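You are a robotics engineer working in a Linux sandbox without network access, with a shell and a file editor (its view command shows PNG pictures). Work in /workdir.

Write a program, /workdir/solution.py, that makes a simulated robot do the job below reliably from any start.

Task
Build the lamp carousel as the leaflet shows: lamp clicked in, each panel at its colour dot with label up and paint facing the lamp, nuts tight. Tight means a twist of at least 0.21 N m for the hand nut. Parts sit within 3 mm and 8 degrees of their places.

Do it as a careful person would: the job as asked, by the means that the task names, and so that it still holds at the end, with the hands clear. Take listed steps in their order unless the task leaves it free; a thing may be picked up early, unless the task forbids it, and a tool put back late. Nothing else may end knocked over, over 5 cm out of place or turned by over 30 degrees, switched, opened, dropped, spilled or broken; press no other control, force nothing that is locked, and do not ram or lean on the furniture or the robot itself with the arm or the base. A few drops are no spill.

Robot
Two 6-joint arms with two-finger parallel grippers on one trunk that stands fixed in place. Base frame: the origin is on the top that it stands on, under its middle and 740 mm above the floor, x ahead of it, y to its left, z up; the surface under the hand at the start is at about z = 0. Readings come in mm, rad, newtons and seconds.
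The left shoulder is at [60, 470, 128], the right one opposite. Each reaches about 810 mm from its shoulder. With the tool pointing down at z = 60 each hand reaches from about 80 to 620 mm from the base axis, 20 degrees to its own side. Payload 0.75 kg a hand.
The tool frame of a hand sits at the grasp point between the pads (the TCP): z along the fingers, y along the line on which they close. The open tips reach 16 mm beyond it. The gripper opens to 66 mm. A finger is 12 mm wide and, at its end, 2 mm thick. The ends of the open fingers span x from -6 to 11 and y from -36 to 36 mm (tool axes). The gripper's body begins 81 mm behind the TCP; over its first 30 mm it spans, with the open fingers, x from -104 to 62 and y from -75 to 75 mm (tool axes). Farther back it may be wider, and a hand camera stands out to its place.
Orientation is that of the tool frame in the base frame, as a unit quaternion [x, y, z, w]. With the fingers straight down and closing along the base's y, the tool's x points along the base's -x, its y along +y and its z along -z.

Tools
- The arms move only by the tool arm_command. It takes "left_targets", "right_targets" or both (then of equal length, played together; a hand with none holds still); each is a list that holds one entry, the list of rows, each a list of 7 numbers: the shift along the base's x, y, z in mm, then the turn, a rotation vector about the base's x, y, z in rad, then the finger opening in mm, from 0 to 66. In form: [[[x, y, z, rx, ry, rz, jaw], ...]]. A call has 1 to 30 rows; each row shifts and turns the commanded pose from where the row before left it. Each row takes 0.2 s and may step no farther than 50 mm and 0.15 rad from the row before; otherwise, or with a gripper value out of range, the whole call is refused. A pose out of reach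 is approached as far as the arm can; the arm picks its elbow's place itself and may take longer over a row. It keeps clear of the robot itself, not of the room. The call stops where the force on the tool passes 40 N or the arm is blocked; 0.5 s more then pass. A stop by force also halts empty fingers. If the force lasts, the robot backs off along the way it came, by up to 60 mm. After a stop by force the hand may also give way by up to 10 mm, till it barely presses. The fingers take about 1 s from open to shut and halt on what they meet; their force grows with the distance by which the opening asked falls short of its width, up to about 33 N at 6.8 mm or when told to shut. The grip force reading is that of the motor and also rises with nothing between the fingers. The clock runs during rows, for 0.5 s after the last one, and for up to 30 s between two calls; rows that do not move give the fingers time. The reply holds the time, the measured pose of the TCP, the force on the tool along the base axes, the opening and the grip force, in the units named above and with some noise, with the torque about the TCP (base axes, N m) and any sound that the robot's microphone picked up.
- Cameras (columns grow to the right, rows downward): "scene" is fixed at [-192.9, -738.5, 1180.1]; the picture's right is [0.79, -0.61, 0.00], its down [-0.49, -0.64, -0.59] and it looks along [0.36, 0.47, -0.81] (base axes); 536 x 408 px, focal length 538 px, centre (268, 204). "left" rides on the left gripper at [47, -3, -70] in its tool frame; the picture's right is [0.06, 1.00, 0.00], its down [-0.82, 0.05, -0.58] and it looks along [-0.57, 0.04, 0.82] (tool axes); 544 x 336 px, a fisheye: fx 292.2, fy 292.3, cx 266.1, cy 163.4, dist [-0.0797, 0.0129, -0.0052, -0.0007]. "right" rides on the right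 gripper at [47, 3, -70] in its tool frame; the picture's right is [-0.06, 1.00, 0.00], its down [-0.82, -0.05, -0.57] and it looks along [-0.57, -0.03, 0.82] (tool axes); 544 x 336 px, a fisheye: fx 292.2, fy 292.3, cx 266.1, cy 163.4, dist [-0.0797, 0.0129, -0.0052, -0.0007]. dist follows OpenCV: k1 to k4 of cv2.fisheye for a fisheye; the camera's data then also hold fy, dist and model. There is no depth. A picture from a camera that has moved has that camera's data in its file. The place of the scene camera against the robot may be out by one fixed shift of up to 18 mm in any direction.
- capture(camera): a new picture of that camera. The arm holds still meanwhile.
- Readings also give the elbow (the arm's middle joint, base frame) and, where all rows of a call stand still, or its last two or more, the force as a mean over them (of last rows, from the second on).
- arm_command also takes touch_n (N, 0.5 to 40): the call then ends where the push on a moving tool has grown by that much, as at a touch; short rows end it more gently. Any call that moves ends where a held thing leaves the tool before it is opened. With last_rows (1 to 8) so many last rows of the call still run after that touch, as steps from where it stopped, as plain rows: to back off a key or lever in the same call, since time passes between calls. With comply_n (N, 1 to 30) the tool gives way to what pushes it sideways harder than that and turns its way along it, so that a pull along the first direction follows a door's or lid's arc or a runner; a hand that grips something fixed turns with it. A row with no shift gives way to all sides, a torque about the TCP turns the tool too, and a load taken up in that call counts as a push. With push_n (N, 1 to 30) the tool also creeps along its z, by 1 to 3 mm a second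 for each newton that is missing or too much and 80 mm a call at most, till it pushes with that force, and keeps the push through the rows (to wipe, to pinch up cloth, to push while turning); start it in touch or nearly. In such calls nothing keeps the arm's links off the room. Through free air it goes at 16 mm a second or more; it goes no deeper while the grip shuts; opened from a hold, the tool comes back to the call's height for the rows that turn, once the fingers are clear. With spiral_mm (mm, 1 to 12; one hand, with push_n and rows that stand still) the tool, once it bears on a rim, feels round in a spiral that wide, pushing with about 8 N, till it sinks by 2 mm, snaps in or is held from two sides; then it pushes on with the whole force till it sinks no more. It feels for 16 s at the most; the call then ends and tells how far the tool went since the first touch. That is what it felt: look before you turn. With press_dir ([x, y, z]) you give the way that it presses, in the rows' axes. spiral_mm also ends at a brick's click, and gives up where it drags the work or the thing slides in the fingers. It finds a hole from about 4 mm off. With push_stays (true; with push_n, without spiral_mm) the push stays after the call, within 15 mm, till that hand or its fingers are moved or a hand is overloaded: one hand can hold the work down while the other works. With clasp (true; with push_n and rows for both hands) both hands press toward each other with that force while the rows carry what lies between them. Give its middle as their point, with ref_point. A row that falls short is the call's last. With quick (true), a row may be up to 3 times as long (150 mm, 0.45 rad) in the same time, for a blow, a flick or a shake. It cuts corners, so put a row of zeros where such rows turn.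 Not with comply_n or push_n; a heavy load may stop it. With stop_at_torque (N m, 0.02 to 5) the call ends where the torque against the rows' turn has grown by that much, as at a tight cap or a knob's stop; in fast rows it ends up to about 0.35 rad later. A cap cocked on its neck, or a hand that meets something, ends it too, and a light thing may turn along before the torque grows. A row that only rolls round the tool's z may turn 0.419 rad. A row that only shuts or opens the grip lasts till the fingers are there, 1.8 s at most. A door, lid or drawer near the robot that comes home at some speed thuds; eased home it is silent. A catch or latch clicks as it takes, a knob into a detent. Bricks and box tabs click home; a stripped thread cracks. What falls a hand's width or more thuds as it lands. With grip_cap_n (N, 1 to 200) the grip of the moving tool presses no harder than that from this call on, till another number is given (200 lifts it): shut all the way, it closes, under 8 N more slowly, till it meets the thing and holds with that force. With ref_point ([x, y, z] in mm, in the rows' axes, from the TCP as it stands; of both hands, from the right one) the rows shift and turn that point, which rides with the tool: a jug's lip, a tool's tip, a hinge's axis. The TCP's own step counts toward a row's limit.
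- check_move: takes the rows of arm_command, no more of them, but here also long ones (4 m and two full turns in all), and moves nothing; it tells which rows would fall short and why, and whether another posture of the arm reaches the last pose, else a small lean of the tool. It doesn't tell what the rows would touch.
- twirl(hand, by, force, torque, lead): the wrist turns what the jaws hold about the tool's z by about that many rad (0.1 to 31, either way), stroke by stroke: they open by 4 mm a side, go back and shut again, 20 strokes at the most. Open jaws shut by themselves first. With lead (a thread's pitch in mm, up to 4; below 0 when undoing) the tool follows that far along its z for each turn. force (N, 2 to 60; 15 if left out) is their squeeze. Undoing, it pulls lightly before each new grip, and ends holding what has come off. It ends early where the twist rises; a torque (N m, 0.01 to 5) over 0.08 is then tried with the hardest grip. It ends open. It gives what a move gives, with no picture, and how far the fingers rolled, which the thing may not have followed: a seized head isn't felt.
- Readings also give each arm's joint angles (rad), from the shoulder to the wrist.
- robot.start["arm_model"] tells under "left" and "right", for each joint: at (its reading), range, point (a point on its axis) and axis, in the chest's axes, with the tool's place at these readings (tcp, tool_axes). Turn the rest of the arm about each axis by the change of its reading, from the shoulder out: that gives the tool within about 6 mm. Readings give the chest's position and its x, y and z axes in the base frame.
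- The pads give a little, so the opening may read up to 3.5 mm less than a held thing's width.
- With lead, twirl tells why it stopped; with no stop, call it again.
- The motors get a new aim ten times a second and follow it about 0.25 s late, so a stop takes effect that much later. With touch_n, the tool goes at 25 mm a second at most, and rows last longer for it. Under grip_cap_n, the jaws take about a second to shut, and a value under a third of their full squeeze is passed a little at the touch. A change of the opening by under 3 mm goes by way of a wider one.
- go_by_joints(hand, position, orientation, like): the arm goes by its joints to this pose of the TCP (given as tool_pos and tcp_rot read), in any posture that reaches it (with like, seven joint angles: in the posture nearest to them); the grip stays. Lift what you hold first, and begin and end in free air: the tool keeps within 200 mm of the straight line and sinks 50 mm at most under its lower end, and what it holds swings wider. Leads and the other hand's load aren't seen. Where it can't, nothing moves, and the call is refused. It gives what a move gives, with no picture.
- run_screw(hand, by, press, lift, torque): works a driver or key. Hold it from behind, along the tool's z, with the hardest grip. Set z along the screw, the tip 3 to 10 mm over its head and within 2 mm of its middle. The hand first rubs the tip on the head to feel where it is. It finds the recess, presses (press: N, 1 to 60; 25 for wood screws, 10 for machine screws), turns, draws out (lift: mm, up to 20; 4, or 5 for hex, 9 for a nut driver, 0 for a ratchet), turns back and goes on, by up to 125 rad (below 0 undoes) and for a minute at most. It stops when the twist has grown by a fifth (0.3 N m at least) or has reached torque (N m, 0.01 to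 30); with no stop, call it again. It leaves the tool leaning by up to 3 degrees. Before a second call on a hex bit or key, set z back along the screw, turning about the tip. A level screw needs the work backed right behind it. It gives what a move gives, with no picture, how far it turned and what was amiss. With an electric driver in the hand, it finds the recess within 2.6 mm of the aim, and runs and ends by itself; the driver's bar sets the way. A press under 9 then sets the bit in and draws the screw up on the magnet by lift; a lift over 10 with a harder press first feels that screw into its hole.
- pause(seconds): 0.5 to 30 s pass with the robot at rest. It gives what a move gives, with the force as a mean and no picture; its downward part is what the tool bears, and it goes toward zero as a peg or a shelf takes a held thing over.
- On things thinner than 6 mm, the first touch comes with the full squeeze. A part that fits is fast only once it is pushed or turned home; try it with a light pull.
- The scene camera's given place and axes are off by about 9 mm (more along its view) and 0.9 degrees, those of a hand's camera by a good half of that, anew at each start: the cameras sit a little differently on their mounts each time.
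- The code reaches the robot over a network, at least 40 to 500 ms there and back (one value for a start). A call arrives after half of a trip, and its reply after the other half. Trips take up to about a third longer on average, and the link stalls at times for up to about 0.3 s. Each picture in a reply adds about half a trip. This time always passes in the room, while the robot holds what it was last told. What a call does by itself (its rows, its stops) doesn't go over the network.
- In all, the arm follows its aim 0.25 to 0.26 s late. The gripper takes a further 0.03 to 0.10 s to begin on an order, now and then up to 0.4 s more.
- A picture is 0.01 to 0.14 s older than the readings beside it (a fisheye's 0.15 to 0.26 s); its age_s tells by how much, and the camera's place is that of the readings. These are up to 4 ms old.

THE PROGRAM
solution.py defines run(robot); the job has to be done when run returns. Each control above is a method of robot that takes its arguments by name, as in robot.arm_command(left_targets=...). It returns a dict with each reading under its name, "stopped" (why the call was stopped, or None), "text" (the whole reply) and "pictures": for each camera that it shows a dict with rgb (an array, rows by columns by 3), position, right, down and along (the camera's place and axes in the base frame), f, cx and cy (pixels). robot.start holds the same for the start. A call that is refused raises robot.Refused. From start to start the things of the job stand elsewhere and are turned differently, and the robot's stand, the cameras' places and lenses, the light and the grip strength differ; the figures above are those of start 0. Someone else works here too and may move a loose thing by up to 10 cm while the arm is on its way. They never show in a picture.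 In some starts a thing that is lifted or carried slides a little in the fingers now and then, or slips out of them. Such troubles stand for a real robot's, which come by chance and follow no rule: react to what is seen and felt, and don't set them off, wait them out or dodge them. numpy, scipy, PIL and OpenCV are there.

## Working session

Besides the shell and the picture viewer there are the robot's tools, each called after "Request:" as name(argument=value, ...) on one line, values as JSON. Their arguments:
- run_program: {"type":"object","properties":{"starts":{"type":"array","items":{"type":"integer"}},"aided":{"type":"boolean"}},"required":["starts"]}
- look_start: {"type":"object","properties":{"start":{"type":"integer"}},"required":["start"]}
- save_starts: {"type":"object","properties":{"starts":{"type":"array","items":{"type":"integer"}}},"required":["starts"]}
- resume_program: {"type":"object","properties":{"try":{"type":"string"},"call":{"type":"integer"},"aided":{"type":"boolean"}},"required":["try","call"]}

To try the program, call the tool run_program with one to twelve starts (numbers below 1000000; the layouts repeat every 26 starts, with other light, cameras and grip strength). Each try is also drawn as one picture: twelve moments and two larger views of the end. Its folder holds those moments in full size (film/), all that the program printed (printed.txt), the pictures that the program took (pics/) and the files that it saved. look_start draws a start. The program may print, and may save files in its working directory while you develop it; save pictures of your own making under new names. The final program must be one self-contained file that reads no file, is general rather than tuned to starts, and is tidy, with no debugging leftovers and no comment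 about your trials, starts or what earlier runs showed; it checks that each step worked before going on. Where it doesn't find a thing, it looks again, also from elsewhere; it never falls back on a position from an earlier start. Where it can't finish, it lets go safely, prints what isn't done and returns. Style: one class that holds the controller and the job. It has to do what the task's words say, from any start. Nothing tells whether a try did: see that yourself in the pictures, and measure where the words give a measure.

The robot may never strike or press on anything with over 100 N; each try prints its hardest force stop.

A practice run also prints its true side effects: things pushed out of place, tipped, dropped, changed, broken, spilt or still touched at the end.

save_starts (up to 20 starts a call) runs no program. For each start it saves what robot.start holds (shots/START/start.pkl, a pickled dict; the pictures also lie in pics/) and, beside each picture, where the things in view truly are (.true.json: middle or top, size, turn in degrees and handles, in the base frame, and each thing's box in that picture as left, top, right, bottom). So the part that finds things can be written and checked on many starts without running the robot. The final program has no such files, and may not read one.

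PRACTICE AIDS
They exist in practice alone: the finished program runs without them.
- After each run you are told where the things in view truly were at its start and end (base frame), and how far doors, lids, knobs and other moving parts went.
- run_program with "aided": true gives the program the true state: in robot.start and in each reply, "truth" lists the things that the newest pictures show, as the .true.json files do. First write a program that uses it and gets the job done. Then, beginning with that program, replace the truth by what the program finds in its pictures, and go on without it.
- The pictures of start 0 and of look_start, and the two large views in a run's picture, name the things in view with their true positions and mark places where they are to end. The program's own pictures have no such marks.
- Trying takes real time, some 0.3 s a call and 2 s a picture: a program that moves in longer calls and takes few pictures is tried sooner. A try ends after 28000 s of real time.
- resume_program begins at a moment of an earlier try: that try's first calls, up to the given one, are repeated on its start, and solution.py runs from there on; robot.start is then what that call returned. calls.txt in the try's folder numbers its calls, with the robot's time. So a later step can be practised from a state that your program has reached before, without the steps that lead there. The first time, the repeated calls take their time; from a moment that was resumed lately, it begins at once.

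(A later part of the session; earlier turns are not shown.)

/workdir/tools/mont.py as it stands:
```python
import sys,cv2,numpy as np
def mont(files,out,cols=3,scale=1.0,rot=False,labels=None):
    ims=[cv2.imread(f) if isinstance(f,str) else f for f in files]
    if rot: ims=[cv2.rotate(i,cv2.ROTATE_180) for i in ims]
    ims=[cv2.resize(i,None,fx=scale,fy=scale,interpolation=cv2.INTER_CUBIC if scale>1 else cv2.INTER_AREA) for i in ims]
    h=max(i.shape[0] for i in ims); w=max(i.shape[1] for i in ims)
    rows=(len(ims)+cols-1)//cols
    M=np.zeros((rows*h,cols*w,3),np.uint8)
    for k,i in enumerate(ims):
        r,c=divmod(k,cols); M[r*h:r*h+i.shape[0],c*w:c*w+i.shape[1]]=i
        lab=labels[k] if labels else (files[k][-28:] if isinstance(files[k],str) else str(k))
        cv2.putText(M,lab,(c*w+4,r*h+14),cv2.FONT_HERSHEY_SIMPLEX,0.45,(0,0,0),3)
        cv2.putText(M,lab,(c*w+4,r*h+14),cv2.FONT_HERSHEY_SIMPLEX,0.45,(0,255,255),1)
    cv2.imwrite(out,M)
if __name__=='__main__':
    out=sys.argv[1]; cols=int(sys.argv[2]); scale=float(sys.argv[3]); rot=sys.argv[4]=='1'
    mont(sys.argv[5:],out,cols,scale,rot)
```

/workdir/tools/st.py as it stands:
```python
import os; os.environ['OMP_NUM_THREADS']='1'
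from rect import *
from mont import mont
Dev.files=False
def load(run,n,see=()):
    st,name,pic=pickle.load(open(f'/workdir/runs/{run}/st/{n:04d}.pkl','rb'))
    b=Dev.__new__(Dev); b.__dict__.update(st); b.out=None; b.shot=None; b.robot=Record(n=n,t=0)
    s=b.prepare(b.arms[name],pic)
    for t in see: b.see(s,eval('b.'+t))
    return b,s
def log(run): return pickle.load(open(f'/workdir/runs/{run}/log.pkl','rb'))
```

View /workdir/tmp/m.png

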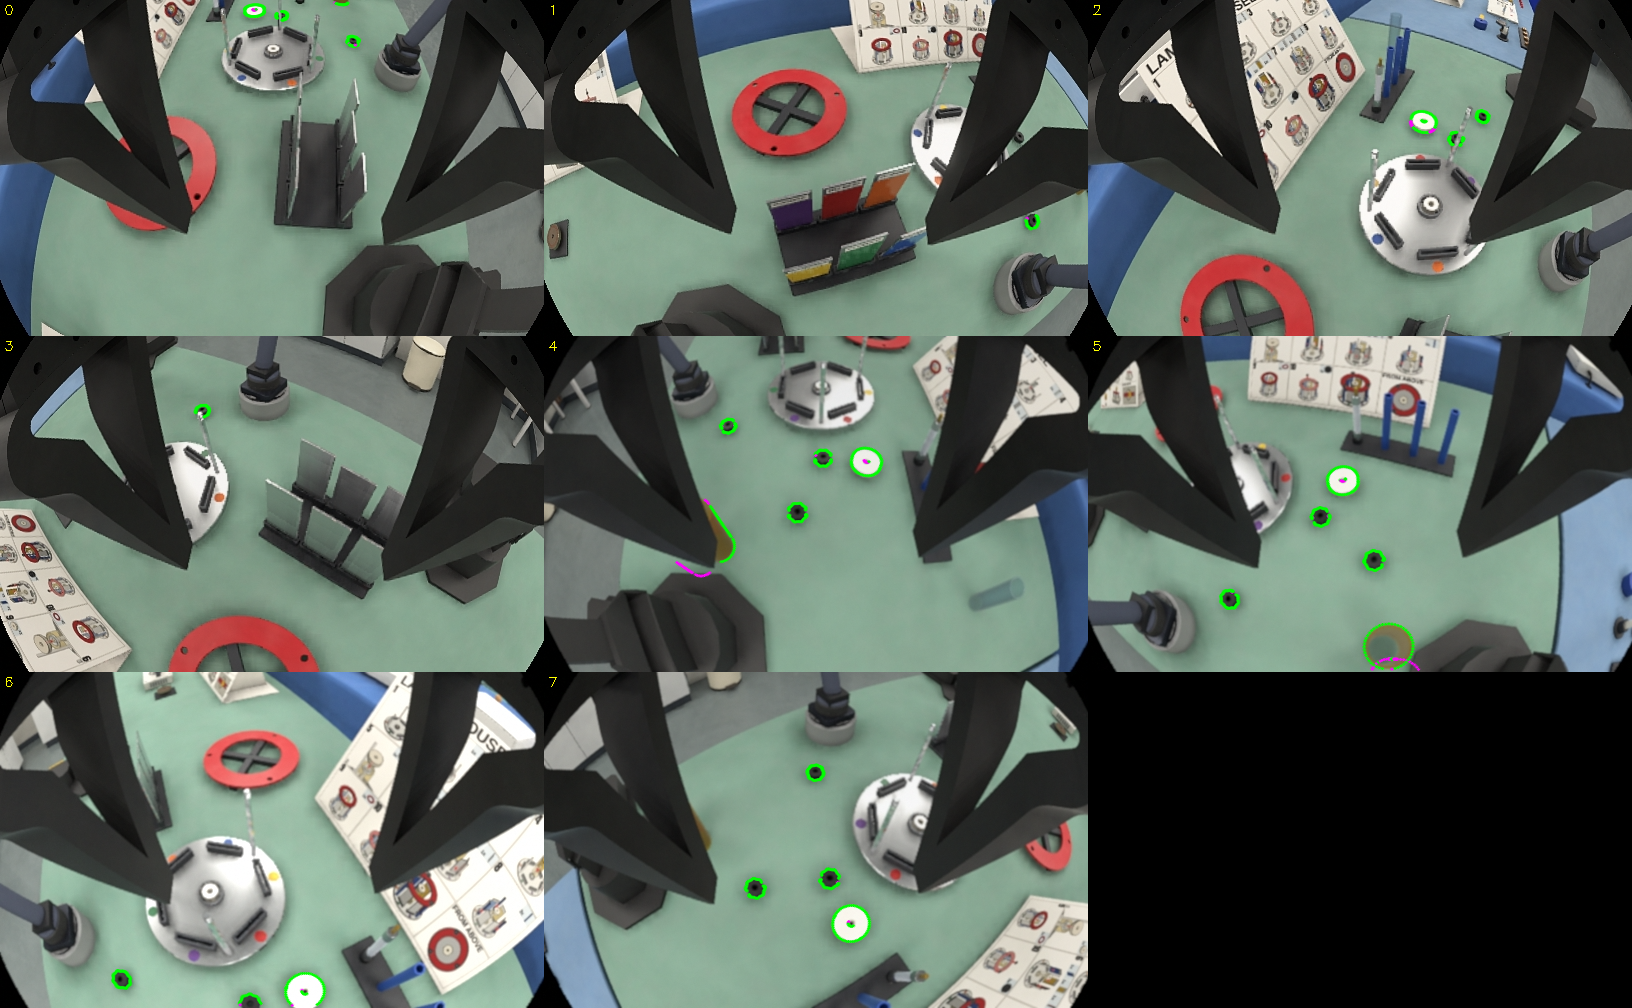

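```bash
cd /workdir; d=runs/028_start155; grep -n "===\|MISHAP\|FALLEN\|STRAIGHT" $d/dev.txt | cut -c1-170 | sed -n '5,24p'; n=$(grep -n "=== orange" $d/dev.txt | head -1 | cut -d: -f1); sed -n "$n,+75p" $d/dev.txt | sed 's/ [0-9]*s cpu[0-9]*//' | cut -c1-150
```

```text
397:[179 262s cpu15] === blue panel left merit 0.718 lean 10 final [  0.   0. 108.]
456:[217 322s cpu17] === yellow panel left merit 0.622 lean 20 final [  0.   0. 108.]
520:[258 386s cpu19] === red panel left merit 0.921 lean 0 final [  0. -10. 108.]
582:[297 446s cpu21] === orange panel left merit 0.446 lean 8 relay [  0.  10. 108.]
947:[501 644s cpu28] MISHAP the orange panel doesn't go in
1426:[747 902s cpu36] MISHAP the orange panel doesn't go in
1774:[893 1066s cpu43] === orange panel right merit 0.663 lean 24 final [  0.   0. 108.]
1783:[900 1078s cpu43] MISHAP the fingers missed the orange panel
1979:[936 1168s cpu55] FALLEN orange panel [418.9 112.7  11.1] z axis [ 0.04 -1.    0.01] x axis [-0.38 -0.02 -0.92] low -0.4 gate (np.int64(30),)
1981:[936 1168s cpu55] === orange panel left merit 0.0 lean 0 final [  0.   0. 108.]
1982:[936 1168s cpu55] MISHAP no grip brings the orange panel to its place
2191:[969 1252s cpu67] FALLEN orange panel [418.9 112.2  11.1] z axis [ 0.04 -1.    0.01] x axis [-0.38 -0.02 -0.93] low -0.4 gate (np.int64(30),)
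2193:[969 1252s cpu67] === orange panel left merit 0.0 lean 0 final [  0.   0. 108.]
2194:[969 1252s cpu67] MISHAP no grip brings the orange panel to its place
2378:[1001 1340s cpu79] FALLEN orange panel [419.1 112.6  11.2] z axis [ 0.04 -1.    0.  ] x axis [-0.38 -0.01 -0.92] low 0.5 gate (np.int64(30),)
2380:[1001 1340s cpu79] === orange panel left merit 0.0 lean 0 final [  0.   0. 108.]
2381:[1001 1340s cpu79] MISHAP no grip brings the orange panel to its place
2565:[1036 1436s cpu91] FALLEN orange panel [419.5 112.5  10.2] z axis [ 0.04 -1.    0.01] x axis [-0.38 -0.02 -0.93] low -1.0 gate (np.int64(40),)
2567:[1036 1436s cpu91] === orange panel left merit 0.0 lean 0 final [  0.   0. 108.]
2568:[1036 1436s cpu91] MISHAP no grip brings the orange panel to its place
[297] === orange panel left merit 0.446 lean 8 relay [  0.  10. 108.]
[298] travel r [ 250. -370.  290.] q [ 0.51 -0.45  1.79 -0.02  1.77  0.03] miss [ 1.4 -0.1 -1.1] [ 0.1 -0.1  0.1] 
[299] travel l [239. 252. 171.] q [-0.85 -0.31  2.1  -0.02  1.21  0.45] miss [-0.7  0.8 -0.8] [0.  0.  0.1] 
[300]   l sees panel rack n43 sh0.87 sur5.8 [-0.   2.2  0. ] [ 0.2  0.  -0.2] sg [1.  1.  0.8] [0.2 0.2 0.2]
[300]   l sees orange panel n82 sh0.74 sur3.7 [-0.8  0.4  0.5] [-0.3 -2.   0.5] sg [0.8 0.9 0.7] [0.6 1.7 0.9]
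[301] travel l [232. 252. 171.] q [-0.9  -0.35  2.13  0.02  1.19  0.4 ] miss [ 0.1  0.2 -0.8] [ 0.1 -0.2  0.1] 
[302]   l sees panel rack n42 sh0.97 sur0.8 [-0.1  0.5  0.1] [ 0.  0. -0.] sg [0.5 0.6 0.7] [0.2 0.2 0.2]
[302]   l sees orange panel n88 sh0.80 sur3.0 [0.5 0.5 0.1] [ 0.4 -0.3 -0. ] sg [0.4 0.8 0.6] [0.3 0.2 0.2]
[303] slide l [  2.1  -4.3 -23.4] miss [ 0.   0.2 -0.2]
[304] slide l [  1.1  -2.1 -14.6] miss [ 0.9 -0.1  0.9]
[305] slide l [-0.4 -0.7 -7.9] miss [ 0.5  0.2 -0.8]
[306] jaw l 0.0 -> 2.1 32.7
[307] slide l [ 0.  0. 28.] miss [-0.2  1.9 -1.2]
[308]   l sees orange panel n71 sh0.74 sur5.6 [0.3 0.2 0.2] [0.3 0.  0.4] sg [0.4 1.7 0.9] [0.8 0.2 0.2]
[309] travel l [380.  39. 162.] q [-0.9   0.58  0.95 -0.05  1.46  0.69] miss [ 0.6  1.7 -0.9] [-0.   0.2  0. ] 
[310]   l sees base n50 sh0.75 sur2.5 [ 0.5  0.5 -0.6] [0.1 0.1 0. ] sg [0.9 0.9 0.8] [0.2 0.2 0.2]
[310]   l sees orange panel n72 sh0.76 sur5.2 [-0.   0.8  0.5] [0.4 0.1 0.2] sg [0.2 1.4 0.6] [0.7 0.1 0.1]
[311]   r sees base n91 sh0.69 sur1.3 [-0.3  0.5  0.3] [-0.   0.   0.1] sg [1.7 1.2 1.5] [0.2 0.2 0.2]
[311]   r sees base n91 sh0.70 sur1.1 [0.2 1.5 1.2] [-0.2 -0.1  0.5] sg [1.7 1.2 1.5] [0.2 0.2 0.2]
[311]   r no view of orange panel
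[312] travel r [ 361. -113.  120.] q [ 0.59  0.22  1.9   1.05  0.84 -1.71] miss [-0.7  0.1 -0.2] [-0.1 -0.   0. ] 
[313]   r sees base n176 sh0.79 sur0.8 [-0.3  0.   0.2] [ 0.1  0.  -0.1] sg [1.  0.9 0.9] [0.2 0.2 0.2]
[313]   r sees orange panel n47 sh0.44 sur0.7 [-0.1  0.6 -0.3] [0.3 0.  0. ] sg [0.4 1.4 0.8] [0.7 0.2 0.2]
[313]   r sees orange panel n47 sh0.53 sur3.6 [-0.3  9.   0.2] [4.  0.2 0.1] sg [0.4 1.4 0.8] [0.7 0.2 0.2]
[313]   r sees orange panel n47 sh0.44 sur0.5 [-0.1  0.5 -0.2] [0.3 0.1 0. ] sg [0.4 1.4 0.8] [0.7 0.2 0.2]
[313]   r sees orange panel n47 sh0.56 sur6.2 [ -0.1 -26.5  -4.3] [-12.2  -0.   -0.3] sg [0.4 1.4 0.8] [0.7 0.2 0.2]
[313]   r sees orange panel n47 sh0.44 sur0.7 [-0.2  0.6 -0.3] [0.3 0.1 0. ] sg [0.4 1.4 0.8] [0.7 0.2 0.2]
[313]   r sees orange panel n47 sh0.77 sur7.2 [ 1.7 -5.5 -3.3] [-1.7 -0.8 -1.9] sg [0.4 1.4 0.8] [0.7 0.2 0.2]
[314] travel l [380.  40. 157.] q [-0.91  0.59  0.97 -0.05  1.46  0.65] miss [0.7 0.4 3.5] [0.2 0.2 0.2] 
[315] slide l [ 0.1 -0.7  3.6] miss [ 0.5 -0.6  1.3]
[316]   l sees base n53 sh0.82 sur1.9 [-0.   0.1 -0.7] [0.  0.1 0. ] sg [0.5 0.6 0.6] [0.2 0.2 0.1]
[316]   l sees orange panel n80 sh0.44 sur10.5 [0.7 5.9 0.5] [ 0.7  0.  -0.8] sg [0.4 4.7 1.1] [2.1 0.2 0.3]
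[316]   l sees orange panel n80 sh0.45 sur13.4 [0.9 1.7 2.9] [-0.3 -0.1 -0.9] sg [0.4 4.7 1.1] [2.1 0.2 0.3]
[316]   l sees orange panel n80 sh0.43 sur10.3 [0.8 5.  0.4] [ 0.6 -0.  -0.7] sg [0.4 4.7 1.1] [2.1 0.2 0.3]
[316]   l sees orange panel n80 sh0.71 sur21.4 [  1.1 -14.   12.7] [-12.   -0.1  -0.9] sg [0.4 4.7 1.1] [2.1 0.2 0.3]
[316]   l sees orange panel n80 sh0.44 sur10.8 [0.7 6.  0.5] [ 0.7  0.  -0.8] sg [0.4 4.7 1.1] [2.1 0.2 0.3]
[316]   l sees orange panel n80 sh0.48 sur7.6 [ 0.4  2.9 -1.1] [-0.9  0.1 -1.8] sg [0.4 4.7 1.1] [2.1 0.2 0.3]
[316]   l sees orange panel n80 sh0.43 sur10.5 [0.7 6.  0.5] [ 0.4  0.  -0.7] sg [0.4 4.7 1.1] [2.1 0.2 0.3]
[316]   l sees orange panel n80 sh0.57 sur7.1 [ 0.6 -3.8 11.1] [-8.5 -0.  -0.5] sg [0.4 4.7 1.1] [2.1 0.2 0.3]
[316] UNSEEN 1 orange panel
[317]   r sees base n173 sh0.76 sur0.3 [ 0. -0.  0.] [ 0. -0.  0.] sg [0.3 0.3 0.3] [0.1 0.1 0.1]
[317]   r sees orange panel n52 sh0.64 sur2.7 [-0.1 -4.   0. ] [-0.5  0.1 -0.3] sg [0.4 4.7 1. ] [2.2 0.2 0.3]
[317]   r sees orange panel n52 sh0.77 sur3.3 [-0.1 -5.2 -0.4] [ 0.8  0.2 -0.2] sg [0.4 4.7 1. ] [2.2 0.2 0.3]
[318] travel l [379.  47. 157.] q [-0.9   0.55  1.02 -0.05  1.43  0.66] miss [0.  0.8 0. ] [-0.2  0.2 -0. ] 
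[319] slide l [-1.2 -0.6  0.1] miss [ 0.5  1.1 -0.2]
[320]   l sees base n63 sh0.76 sur2.5 [0.4 0.6 0. ] [ 0.1  0.1 -0.1] sg [0.6 0.6 0.6] [0.2 0.2 0.1]
[320]   l sees orange panel n77 sh0.65 sur11.8 [ 1.1  0.7 -0.1] [ 1.  -0.3 -0.5] sg [0.4 3.1 0.9] [2.3 0.2 0.2]
[320]   l sees orange panel n77 sh0.64 sur9.4 [1.2 1.1 1.8] [ 0.9 -0.2 -0.4] sg [0.4 3.1 0.9] [2.3 0.2 0.2]
[321]   r sees base n174 sh0.80 sur0.6 [-0.   0.1 -0. ] [ 0.  0. -0.] sg [0.2 0.2 0.2] [0.1 0.1 0.1]
[321]   r sees orange panel n48 sh0.69 sur7.0 [-0.1  0.6  1.7] [-0.2 -0.  -0.1] sg [0.3 0.7 0.7] [0.7 0.1 0.2]
[321]   r sees orange panel n48 sh0.80 sur7.1 [-0.3  3.2  3.7] [ 2.4  0.4 -0.1] sg [0.3 0.7 0.7] [0.7 0.1 0.2]
[322] travel l [379.  47. 156.] q [-0.9   0.54  1.05 -0.07  1.41  0.66] miss [ 0.4 -0.2  0.7] [0.1 0.2 0. ] 
[323]   l sees base n61 sh0.56 sur1.3 [-0.2  0.2  0.1] [ 0.   0.  -0.1] sg [0.4 0.4 0.4] [0.2 0.1 0.1]
[323]   l sees base n61 sh0.59 sur2.8 [-0.9 -0.1  0.7] [-0.   0.  -0.2] sg [0.4 0.4 0.4] [0.2 0.1 0.1]
[323]   l sees orange panel n105 sh0.56 sur4.5 [ 0.2  0.3 -0.3] [ 0.2 -0.2 -0. ] sg [0.2 0.7 0.6] [0.6 0.1 0.1]
[323]   l sees orange panel n105 sh0.59 sur6.3 [ 0.5  0.4 -0.3] [ 0.2 -0.3 -0.1] sg [0.2 0.7 0.6] [0.6 0.1 0.1]
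[324]   r sees base n176 sh0.76 sur0.2 [-0. -0. -0.] [-0.  0. -0.] sg [0.3 0.3 0.3] [0.1 0.1 0.1]
[324]   r sees orange panel n83 sh0.54 sur4.5 [0.2 0.2 1. ] [-0.4 -0.   0.2] sg [0.3 0.6 0.6] [0.6 0.1 0.1]
[324]   r sees orange panel n83 sh0.60 sur6.8 [0.3 0.6 2.1] [1.6 0.1 0.3] sg [0.3 0.6 0.6] [0.6 0.1 0.1]
[325] slide l [ 0.6 -2.1 -2. ] miss [ 0.8 -0.2  0.4]
[326] slide l [-0.8  0.2 -0.4] miss [-0.6  0.7  0. ]
[327] slide l [ 0.6 -0.7 -0. ] miss [-0.1  0.3  0.2]
[328] slide l [ 0.1 -0.3 -6.2] miss [ 0.7 -1.2  3.6]
[328] lower 13.0 [ 0.71 -1.26 16.58 -0.46 -0.34  0.58] [3.5, -4.0, 2.3]
[329] slide l [-0.7  1.2 -8.6] miss [ 1.4 -1.8  8.7]
[329] lower 8.0 [ 1.5  -1.84 16.65 -0.95 -0.7   0.56] [2.8, -3.7, 6.0]
[330] slide l [-1.4  1.8 -8.7] miss [ 2.1 -2.3  8.7]
[330] lower 8.0 [ 2.21 -2.39 16.74 -1.44 -1.05  0.61] [2.0, -2.4, 9.1]
[331] slide l [0.  0.  5.3] miss [-0.3 -0.5 -1.1]
[332] slide l [-1.8  2.9  0.1] miss [ 0.2 -0.8  0.5]
[333]   l sees base n55 sh0.65 sur1.1 [ 0.2  0.2 -0.4] [ 0.   0.1 -0. ] sg [0.7 0.7 0.6] [0.2 0.2 0.2]
[333]   l sees base n55 sh0.60 sur0.6 [ 0.3  1.1 -0.4] [ 0.   0.1 -0.2] sg [0.7 0.7 0.6] [0.2 0.2 0.2]
[333]   l sees orange panel n77 sh0.62 sur1.9 [0.1 1.5 0. ] [ 0.7 -0.  -0.1] sg [0.2 1.4 0.9] [0.8 0.1 0.1]
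[333]   l sees orange panel n77 sh0.63 sur2.7 [0.1 1.9 0.6] [ 0.5  0.  -0.2] sg [0.2 1.4 0.9] [0.8 0.1 0.1]
[334]   r sees base n179 sh0.76 sur0.2 [-0.1  0.  -0.1] [ 0.  0. -0.] sg [0.4 0.3 0.3] [0.1 0.1 0.1]
[334]   r sees orange panel n84 sh0.45 sur0.7 [-0.1  0.   0.2] [ 0.  -0.1 -0. ] sg [0.3 0.7 0.7] [0.6 0.1 0.1]
```

```bash
cd /workdir; d=runs/028_start155; sed -n "582,1780p" $d/dev.txt | grep "travel r" | cut -c1-80 | head -20; sed -n "582,1780p" $d/dev.txt | grep "lower 13" | sed 's/ [0-9]*s cpu[0-9]*//' | cut -c1-100; ls $d/pics | head -4; cat tools/crop.py
```

```text
[298 452s cpu21] travel r [ 250. -370.  290.] q [ 0.51 -0.45  1.79 -0.02  1.77  
[312 474s cpu22] travel r [ 361. -113.  120.] q [ 0.59  0.22  1.9   1.05  0.84 -
[350 507s cpu24] travel r [ 388. -124.  113.] q [ 0.55  0.27  1.81  0.91  0.87 -
[383 539s cpu24] travel r [384. -69.  99.] q [ 0.62  0.39  1.8   1.28  0.81 -1.8
[451 602s cpu26] travel r [ 362. -113.  124.] q [ 0.62  0.2   1.87  0.92  0.82 -
[511 670s cpu28] travel r [ 230. -430.  330.] q [ 0.45 -0.5   1.71 -0.19  1.98 -
[513 674s cpu28] travel r [ 120. -300.  330.] q [ 1.18 -0.46  1.68  0.05  1.97  
[515 677s cpu28] travel r [ 300. -180.  330.] q [ 0.89  0.15  1.03 -0.02  1.94 -
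[517 681s cpu28] travel r [ 330. -260.  330.] q [ 0.77 -0.02  1.27 -0.19  1.83 -
[519 687s cpu28] travel r [ 250. -370.  290.] q [ 0.51 -0.44  1.79 -0.02  1.77  
[607 774s cpu32] travel r [ 380. -115.  110.] q [ 0.58  0.26  1.86  1.01  0.8  -
[675 834s cpu34] travel r [ 380. -132.   97.] q [ 0.61  0.22  1.9   0.8   0.71 -
[725 881s cpu35] travel r [ 371. -117.  109.] q [ 0.57  0.23  1.94  1.14  0.77 -
[757 927s cpu36] travel r [ 230. -430.  330.] q [ 0.44 -0.5   1.71 -0.19  1.97 -
[759 931s cpu36] travel r [ 120. -300.  330.] q [ 1.18 -0.47  1.68  0.05  1.97  
[761 934s cpu36] travel r [ 300. -180.  330.] q [ 0.89  0.16  1.03 -0.02  1.94 -
[763 939s cpu36] travel r [ 330. -260.  330.] q [ 0.78 -0.02  1.26 -0.2   1.83 -
[765 944s cpu36] travel r [ 250. -370.  290.] q [ 0.51 -0.44  1.79 -0.02  1.77  
[768 954s cpu37] travel r [ 393. -109.  100.] q [ 0.59  0.27  1.97  1.36  0.62 -
[770 956s cpu38] travel r [ 370. -130.  108.] q [ 0.64  0.19  1.88  0.73  0.74 -
[328] lower 13.0 [ 0.71 -1.26 16.58 -0.46 -0.34  0.58] [3.5, -4.0, 2.3]
[347] lower 13.0 [ 0.72 -0.55 19.54 -0.37 -0.38  0.78] [2.8, -1.6, 5.4]
[348] lower 13.0 [ 1.36 -1.48 19.65 -0.77 -0.65  0.9 ] [2.6, -2.0, 8.0]
[356] lower 13.0 [ 0.82 -0.51 17.91 -0.19 -0.38  0.56] [3.5, -3.3, 6.4]
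[368] lower 13.0 [ 1.2  -0.49 16.41  0.3  -0.26  0.71] [3.9, -4.2, 3.8]
[380] lower 13.0 [ 0.54 -0.82 18.17  0.25 -0.44  0.59] [3.4, -4.7, 4.5]
[381] lower 13.0 [ 1.1  -1.01 18.06 -0.08 -0.61  0.71] [2.1, -3.4, 6.3]
[389] lower 13.0 [ 0.72 -0.51 17.51  0.05 -0.71  0.8 ] [4.0, -2.9, 6.0]
[401] lower 13.0 [ 0.87 -0.94 16.93  0.55 -0.35  0.69] [3.9, -4.9, 3.8]
[415] lower 13.0 [ 1.2  -1.14 17.68 -0.12 -0.71  0.33] [4.3, -3.1, 3.8]
[426] lower 13.0 [ 1.47 -1.45 18.13 -0.22 -0.86  0.27] [3.9, -4.0, 4.0]
[427] lower 13.0 [ 2.07 -1.69 18.01 -0.47 -0.96  0.21] [3.6, -4.2, 6.0]
[434] lower 13.0 [ 1.23 -0.63 17.34  0.3  -0.87  0.08] [3.8, -2.7, 6.0]
[448] lower 13.0 [ 0.85 -1.14 18.52 -1.08 -0.41  0.12] [2.8, -3.3, 4.5]
[449] lower 13.0 [ 1.6  -1.21 18.39 -1.31 -0.65  0.16] [2.0, -3.4, 5.8]
[474] lower 13.0 [ 1.49 -0.58 18.77 -0.24 -0.01  0.24] [3.6, -3.8, 6.6]
[475] lower 13.0 [ 1.59 -1.55 18.7  -0.47 -0.28  0.28] [3.7, -3.8, 8.7]
[499] lower 13.0 [ 2.5  -0.62 21.06 -1.7  -1.61  0.71] [5.2, -3.2, 7.1]
[500] lower 13.0 [ 3.93 -1.77 21.16 -2.27 -2.08  0.53] [3.6, -2.8, 11.0]
[533] lower 13.0 [ 1.81 -0.39 19.95 -0.36 -0.76 -0.22] [4.0, -3.7, 8.1]
[534] lower 13.0 [ 2.71 -1.69 19.88 -0.67 -1.1  -0.18] [3.7, -3.9, 9.1]
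[545] lower 13.0 [ 2.61 -0.29 20.54 -1.   -0.74 -0.09] [5.1, -3.7, 7.7]
[546] lower 13.0 [ 3.37 -1.3  20.45 -1.32 -1.07  0.03] [3.4, -3.6, 9.8]
[562] lower 13.0 [ 2.87 -0.51 20.75 -0.51 -0.97 -0.  ] [3.3, -4.4, 8.0]
[563] lower 13.0 [ 3.08 -1.64 20.49 -1.07 -1.23  0.04] [3.7, -4.0, 10.1]
[591] lower 13.0 [ 2.41 -1.75 21.07 -1.5  -1.72  0.94] [4.7, -2.7, 9.9]
[592] lower 13.0 [ 2.56 -4.32 21.1  -2.24 -2.02  0.75] [3.8, -4.3, 11.7]
[604] lower 13.0 [ 3.27 -1.   20.77 -0.42 -1.09  0.49] [5.1, -3.0, 8.6]
[605] lower 13.0 [ 3.27 -2.55 20.42 -1.05 -1.6   0.58] [3.8, -2.6, 10.7]
[618] lower 13.0 [ 2.15 -0.42 20.67 -0.12 -0.76  0.08] [4.4, -3.2, 7.7]
[619] lower 13.0 [ 2.77 -1.25 20.67 -0.69 -1.18  0.24] [4.1, -2.6, 9.9]
[647] lower 13.0 [ 2.23 -0.8  20.84 -0.42 -1.64  0.71] [4.7, -3.7, 9.2]
[648] lower 13.0 [ 2.66 -2.41 20.53 -0.98 -1.91  0.76] [4.1, -2.4, 9.2]
[672] lower 13.0 [ 2.01  0.22 20.03 -0.84 -1.25  0.78] [4.6, -1.1, 4.4]
[673] lower 13.0 [ 2.97 -1.56 20.07 -1.58 -1.71  0.62] [3.2, -2.8, 9.9]
[691] lower 13.0 [ 2.78 -0.54 18.79 -0.88 -0.89  0.72] [4.0, -2.9, 6.9]
[692] lower 13.0 [ 3.22 -1.6  18.74 -1.2  -1.08  0.59] [4.5, -3.1, 9.2]
[703] lower 13.0 [ 1.88 -0.52 18.13 -1.   -0.48  0.36] [3.7, -3.6, 4.3]
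[704] lower 13.0 [ 2.07 -1.75 17.92 -1.41 -0.58  0.39] [4.4, -4.6, 5.6]
[722] lower 13.0 [ 0.97 -0.67 19.87 -0.03 -0.69  0.22] [1.8, -2.3, 2.6]
[723] lower 13.0 [ 1.11 -1.09 19.94 -0.33 -1.01  0.35] [3.6, -4.1, 6.2]
[735] lower 13.0 [ 1.27 -0.05 14.49 -0.08 -0.73  0.16] [5.0, -4.0, 4.7]
[745] lower 13.0 [ 0.69 -0.24 18.76  0.31 -0.3   0.08] [4.2, -4.7, 3.4]
[746] lower 13.0 [ 1.25 -0.71 18.74  0.07 -0.55  0.12] [3.7, -3.2, 4.8]
[780] lower 13.0 [ 0.74 -0.31 16.21  0.58  0.19  0.11] [2.9, -4.6, 5.3]
[792] lower 13.0 [ 0.55 -0.3  15.91 -0.17 -0.48  0.15] [4.3, -4.5, 2.6]
[805] lower 13.0 [ 1.59 -0.3  15.52 -0.26 -0.58  0.2 ] [3.7, -3.1, 4.7]
[813] lower 13.0 [ 0.16  0.08 15.64  0.03 -0.34  0.31] [4.5, -4.7, 2.3]
[825] lower 13.0 [ 0.82 -0.06 14.99  0.27 -0.25  0.13] [3.5, -4.9, 2.6]
[835] lower 13.0 [ 0.84 -0.91 15.61 -0.35 -0.38  0.12] [3.2, -4.6, 4.0]
[842] lower 13.0 [-0.28 -0.29 16.47 -0.43 -0.18  0.37] [4.8, -4.6, 3.1]
[854] lower 13.0 [ 0.74 -1.15 16.55 -0.49 -0.54  0.42] [3.4, -3.2, 6.5]
[881] lower 13.0 [ 0.17  0.11 12.65 -4.5   0.67 -1.23] [3.4, -5.2, 0.9]
000_left.json
000_left.png
000_right.json
000_right.png
# crop.py out half scale cols kind run:n ... : crops round a thing (believed pose), with its believed edges
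import sys; sys.path.insert(0,'/workdir/tools')
from st import *
Dev.quiet=True
def crop(run,n,kind,half,sc,gamma=0.7,draw=True):
    b,s=load(run,n); held=[a.held for a in b.arms.values() if a.held and a.held.kind==kind]
    c=held or [t for t in b.things if t.kind==kind or t.name==kind]
    cam=b.frame(s.arm.camera); mid=lambda t: project(s.lens,apply(inverse(cam)@b.frame(t),SOLIDS[t.kind][-1].frame[:3,3]))
    t=min(c,key=lambda t:length(mid(t)-(272,168))); u,v=np.clip(mid(t),half,(544-half,336-half)).astype(int)
    im=cv2.resize((255*(s.lens['rgb'][v-half:v+half,u-half:u+half,::-1]/255.)**gamma).astype(np.uint8),None,fx=sc,fy=sc,interpolation=cv2.INTER_CUBIC)
    if draw:
        e=b.visible_edges(t,cam,b.solids((t,s.arm),cameras=True))
        for p in project(s.lens,apply(inverse(cam)@b.frame(t),e[:,:3])): cv2.circle(im,tuple((((p-(u-half,v-half)+.5)*sc-.5)*16).round().astype(int)),20,(0,255,255),-1,cv2.LINE_AA,4)
        for a in b.arms.values():
            tips=np.array([(x,sd*(a.opening/2+y),z) for sd in (-1,1) for x,y,z in [(-2,0,16),(7.8,0,16),(7.8,1.9,16),(-2,1.9,16),(-11.3,2.5,-9.5),(13.4,14.1,-12)]])
            for p in project(s.lens,apply(inverse(cam)@b.frame(a),tips)): cv2.circle(im,tuple((((p-(u-half,v-half)+.5)*sc-.5)*16).round().astype(int)),30,(0,0,255),-1,cv2.LINE_AA,4)
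        for th in [b.base]:
            P=np.vstack([apply(r,circles([4],[153],16)) for r in RODS])
            for p in project(s.lens,apply(inverse(cam)@b.frame(th),P)): cv2.circle(im,tuple((((p-(u-half,v-half)+.5)*sc-.5)*16).round().astype(int)),16,(255,0,0),-1,cv2.LINE_AA,4)
    return cv2.rotate(im,cv2.ROTATE_180)
if __name__=='__main__':
    half,sc,cols,kind=int(sys.argv[1]),float(sys.argv[2]),int(sys.argv[3]),sys.argv[4]; L=[]
    for a in sys.argv[5:]:
        if ':' in a: run,a=a.split(':'); run=run.replace('_','_start')
        L.append((run,int(a)))
    mont([crop(r,n,kind,half,sc) for r,n in L],'/workdir/tmp/m.png',cols,labels=[f'{r[-2:]}:{n}' for r,n in L])
```

```bash
cd /workdir; d=runs/028_start155; python3 tools/mont.py tmp/m.png 2 0.9 0 $d/ov/0310.jpg $d/ov/0313.jpg $d/ov/0323.jpg $d/ov/0324.jpg
```

```text
(no output)
```

View /workdir/tmp/m.png

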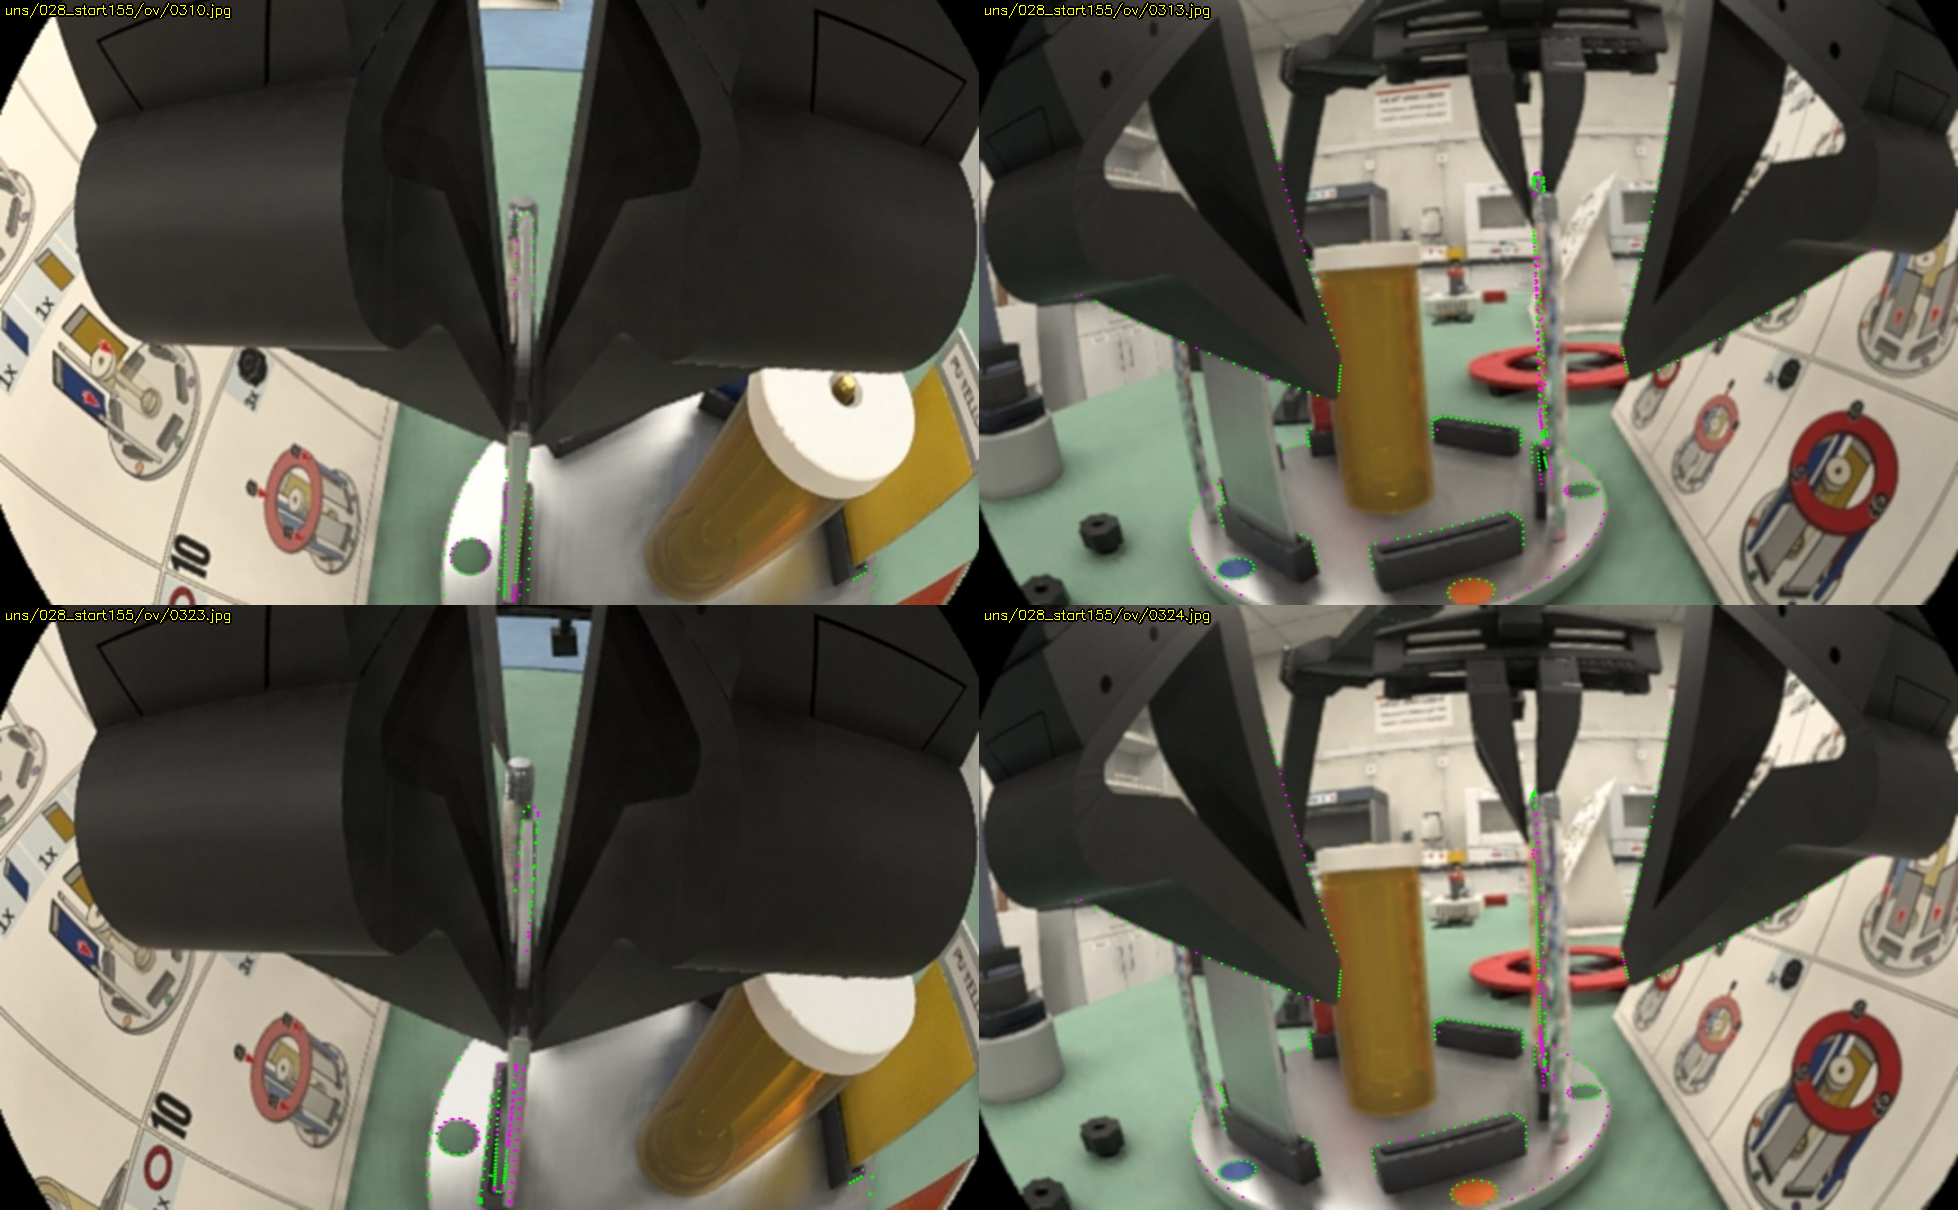

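```bash
cd /workdir; d=runs/028_start170; grep -n "===\|MISHAP\|FALLEN\|STRAIGHT\|STANCE\|EVENT" $d/dev.txt | sed 's/ [0-9]*s cpu[0-9]*//' | cut -c1-150 | head -90
```

```text
142:[24] === lamp right merit 1.0 lean 0 final [  0.   0. 101.]
182:[53] MISHAP the lamp didn't click
188:[63] EVENT (63, 'pop', None)
321:[95] MISHAP the lamp didn't click
327:[106] EVENT (105, 'pop', None)
446:[130] EVENT (130, 'snap', None)
460:[135] === narrow tube right merit 0.98 lean 8 final [ -0.   0. 100.]
532:[183] === wide tube right merit 0.98 lean 8 final [  0.   0. 100.]
595:[225] === lid right merit 0.398 lean 0 final [ 0.  0. 12.]
650:[256] === blue panel left merit 0.969 lean 8 final [  0. -10. 108.]
702:[289] STANCE blue panel [ -2.4 -21.8 -11.7] way [0.31 0.76 0.57]
708:[291] STANCE blue panel [ -9.3 -40.8 -20.1] way [0.29 0.81 0.52]
714:[293] STANCE blue panel [-15.1 -55.1 -35.7] way [0.29 0.82 0.49]
720:[295] STANCE blue panel [-19.3 -73.1 -46.8] way [0.29 0.83 0.47]
722:[295] STRAIGHTEN blue panel left 0.959 lean 8
741:[310] STANCE blue panel [ 20.9 -18.  -26.4] way [0.3  0.72 0.63]
743:[310] === yellow panel left merit 0.742 lean 24 final [  0.   0. 108.]
796:[344] STANCE yellow panel [-19.3 -17.3  26.5] way [0.28 0.78 0.56]
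798:[344] STRAIGHTEN yellow panel right 0.944 lean 8
820:[362] STANCE yellow panel [ 24.6 -24.8 -26.3] way [ 0.38 -0.74  0.56]
822:[362] === red panel left merit 0.484 lean 0 relay [  0. -10. 108.]
870:[395] === red panel right merit 0.808 lean 0 final [  0.  10. 108.]
918:[428] STANCE red panel [  1.8   1.6 -21.4] way [ 0.26 -0.86  0.45]
924:[430] STANCE red panel [ -5.6  -5.8 -50.7] way [ 0.26 -0.78  0.57]
930:[432] STANCE red panel [ 11.7  -4.5 -84.1] way [ 0.36 -0.74  0.56]
932:[432] === orange panel left merit 0.91 lean 0 final [  0. -10. 108.]
1036:[492] STANCE orange panel [ 11.3 -28.3 -22.7] way [ 0.33 -0.77  0.55]
1038:[492] === green panel left merit 0.331 lean 20 final [  0.  10. 108.]
1099:[532] STANCE green panel [ 20.7 -23.6 -21.3] way [0.28 0.78 0.56]
1101:[532] === purple panel left merit 0.363 lean 40 final [  0.   0. 108.]
1161:[569] STANCE purple panel [ 20.7 -16.2 -32.4] way [0.36 0.79 0.5 ]
1163:[569] === spacer right merit 0.283 lean 32 final [  0.   0. 106.]
1218:[605] === spacer right merit 0.536 lean 16 final [  0.  -0. 106.]
1269:[635] === spacer right merit 0.572 lean 16 final [  0.   0. 106.]
1325:[669] STANCE yellow panel [ 22.9 -14.2 -34.7] way [0.35 0.76 0.54]
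1332:[672] STANCE blue panel [  9.9  -7.2 -17.9] way [0.36 0.88 0.31]
1339:[674] STANCE orange panel [ 17.2 -23.2 -30.6] way [ 0.3  -0.81  0.5 ]
1347:[677] STANCE green panel [ 27.  -24.  -30.9] way [0.32 0.64 0.7 ]
1354:[679] STANCE purple panel [ 27.6 -19.4 -33.8] way [ 0.27 -0.74  0.62]
1361:[681] STANCE red panel [-15.8   5.9 -25.8] way [ 0.32 -0.74  0.59]
1363:[681] STRAIGHTEN red panel right 0.993 lean 0
1382:[696] STANCE red panel [ -6.1 -13.3  15. ] way [ 0.32 -0.74  0.59]
1384:[696] STRAIGHTEN red panel right 0.995 lean 0
1403:[711] STANCE red panel [-12.2 -14.5   8.9] way [ 0.3  -0.71  0.63]
1405:[711] STRAIGHTEN red panel right 0.995 lean 0
1424:[726] STANCE red panel [-13.  -14.4  12. ] way [ 0.38 -0.75  0.55]
1426:[726] STRAIGHTEN red panel right 0.995 lean 0
1438:[737] === ring left merit 0.84 lean 0 final [-22.  -82.1   2. ]
1464:[755] EVENT (755, None, 'stopped in row 6 (left hand): the held thing left the tool; the commanded pose is now the measured one')
1465:[755] MISHAP the left arm stopped: stopped in row 6 (left hand): the held thing left the tool; the commanded pose is now the measured one
1641:[792] FALLEN ring [323.  -51.5 139.4] z axis [0.03 0.01 1.  ] x axis [-0.92  0.4   0.03] low 133.4 gate (np.int64(30),)
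1643:[792] === ring right merit 0.915 lean 0 final [-82.1  22.    2. ]
1952:[984] MISHAP the ring doesn't go in
1962:[1002] EVENT (1002, 'thud', 'stopped in row 14 (right hand): the held thing left the tool; the commanded pose is now the measured one')
1963:[1002] MISHAP the right arm stopped: stopped in row 14 (right hand): the held thing left the tool; the commanded pose is now the measured one
2165:[1039] FALLEN ring [ 373.1 -388.6    6.7] z axis [-0.01 -0.04  1.  ] x axis [-0.93  0.36  0.01] low -0.1 gate (np.int64(50),)
2167:[1039] === ring right merit 0.791 lean 0 final [ 73.61 -42.5    2.  ]
2441:[1211] MISHAP the ring doesn't go in
2506:[1230] EVENT (1230, None, 'stopped in row 14 (right hand): the held thing left the tool; the commanded pose is now the measured one')
2507:[1230] MISHAP the right arm stopped: stopped in row 14 (right hand): the held thing left the tool; the commanded pose is now the measured one
2692:[1268] FALLEN ring [ 270.4 -190.    78.7] z axis [-0.02 -0.74  0.68] x axis [-0.99 -0.07 -0.11] low 4.5 gate (np.int64(30),)
2694:[1268] === ring right merit 0.889 lean 0 final [ 22.  -82.1   2. ]
3017:[1468] MISHAP the ring doesn't go in
3098:[1492] MISHAP the base isn't where it was
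3104:[1502] EVENT (1502, 'thud', 'stopped in row 9 (right hand): the held thing left the tool; the commanded pose is now the measured one')
3105:[1502] MISHAP the right arm stopped: stopped in row 9 (right hand): the held thing left the tool; the commanded pose is now the measured one
3289:[1539] FALLEN ring [ 350.7 -177.1   89.5] z axis [ 0.29 -0.66  0.7 ] x axis [ 0.94  0.07 -0.33] low 15.7 gate (np.int64(30),)
3291:[1539] === ring right merit 0.867 lean 0 final [-82.1 -22.    2. ]
3509:[1676] MISHAP the ring doesn't go in
3853:[1854] MISHAP the ring doesn't go in
```

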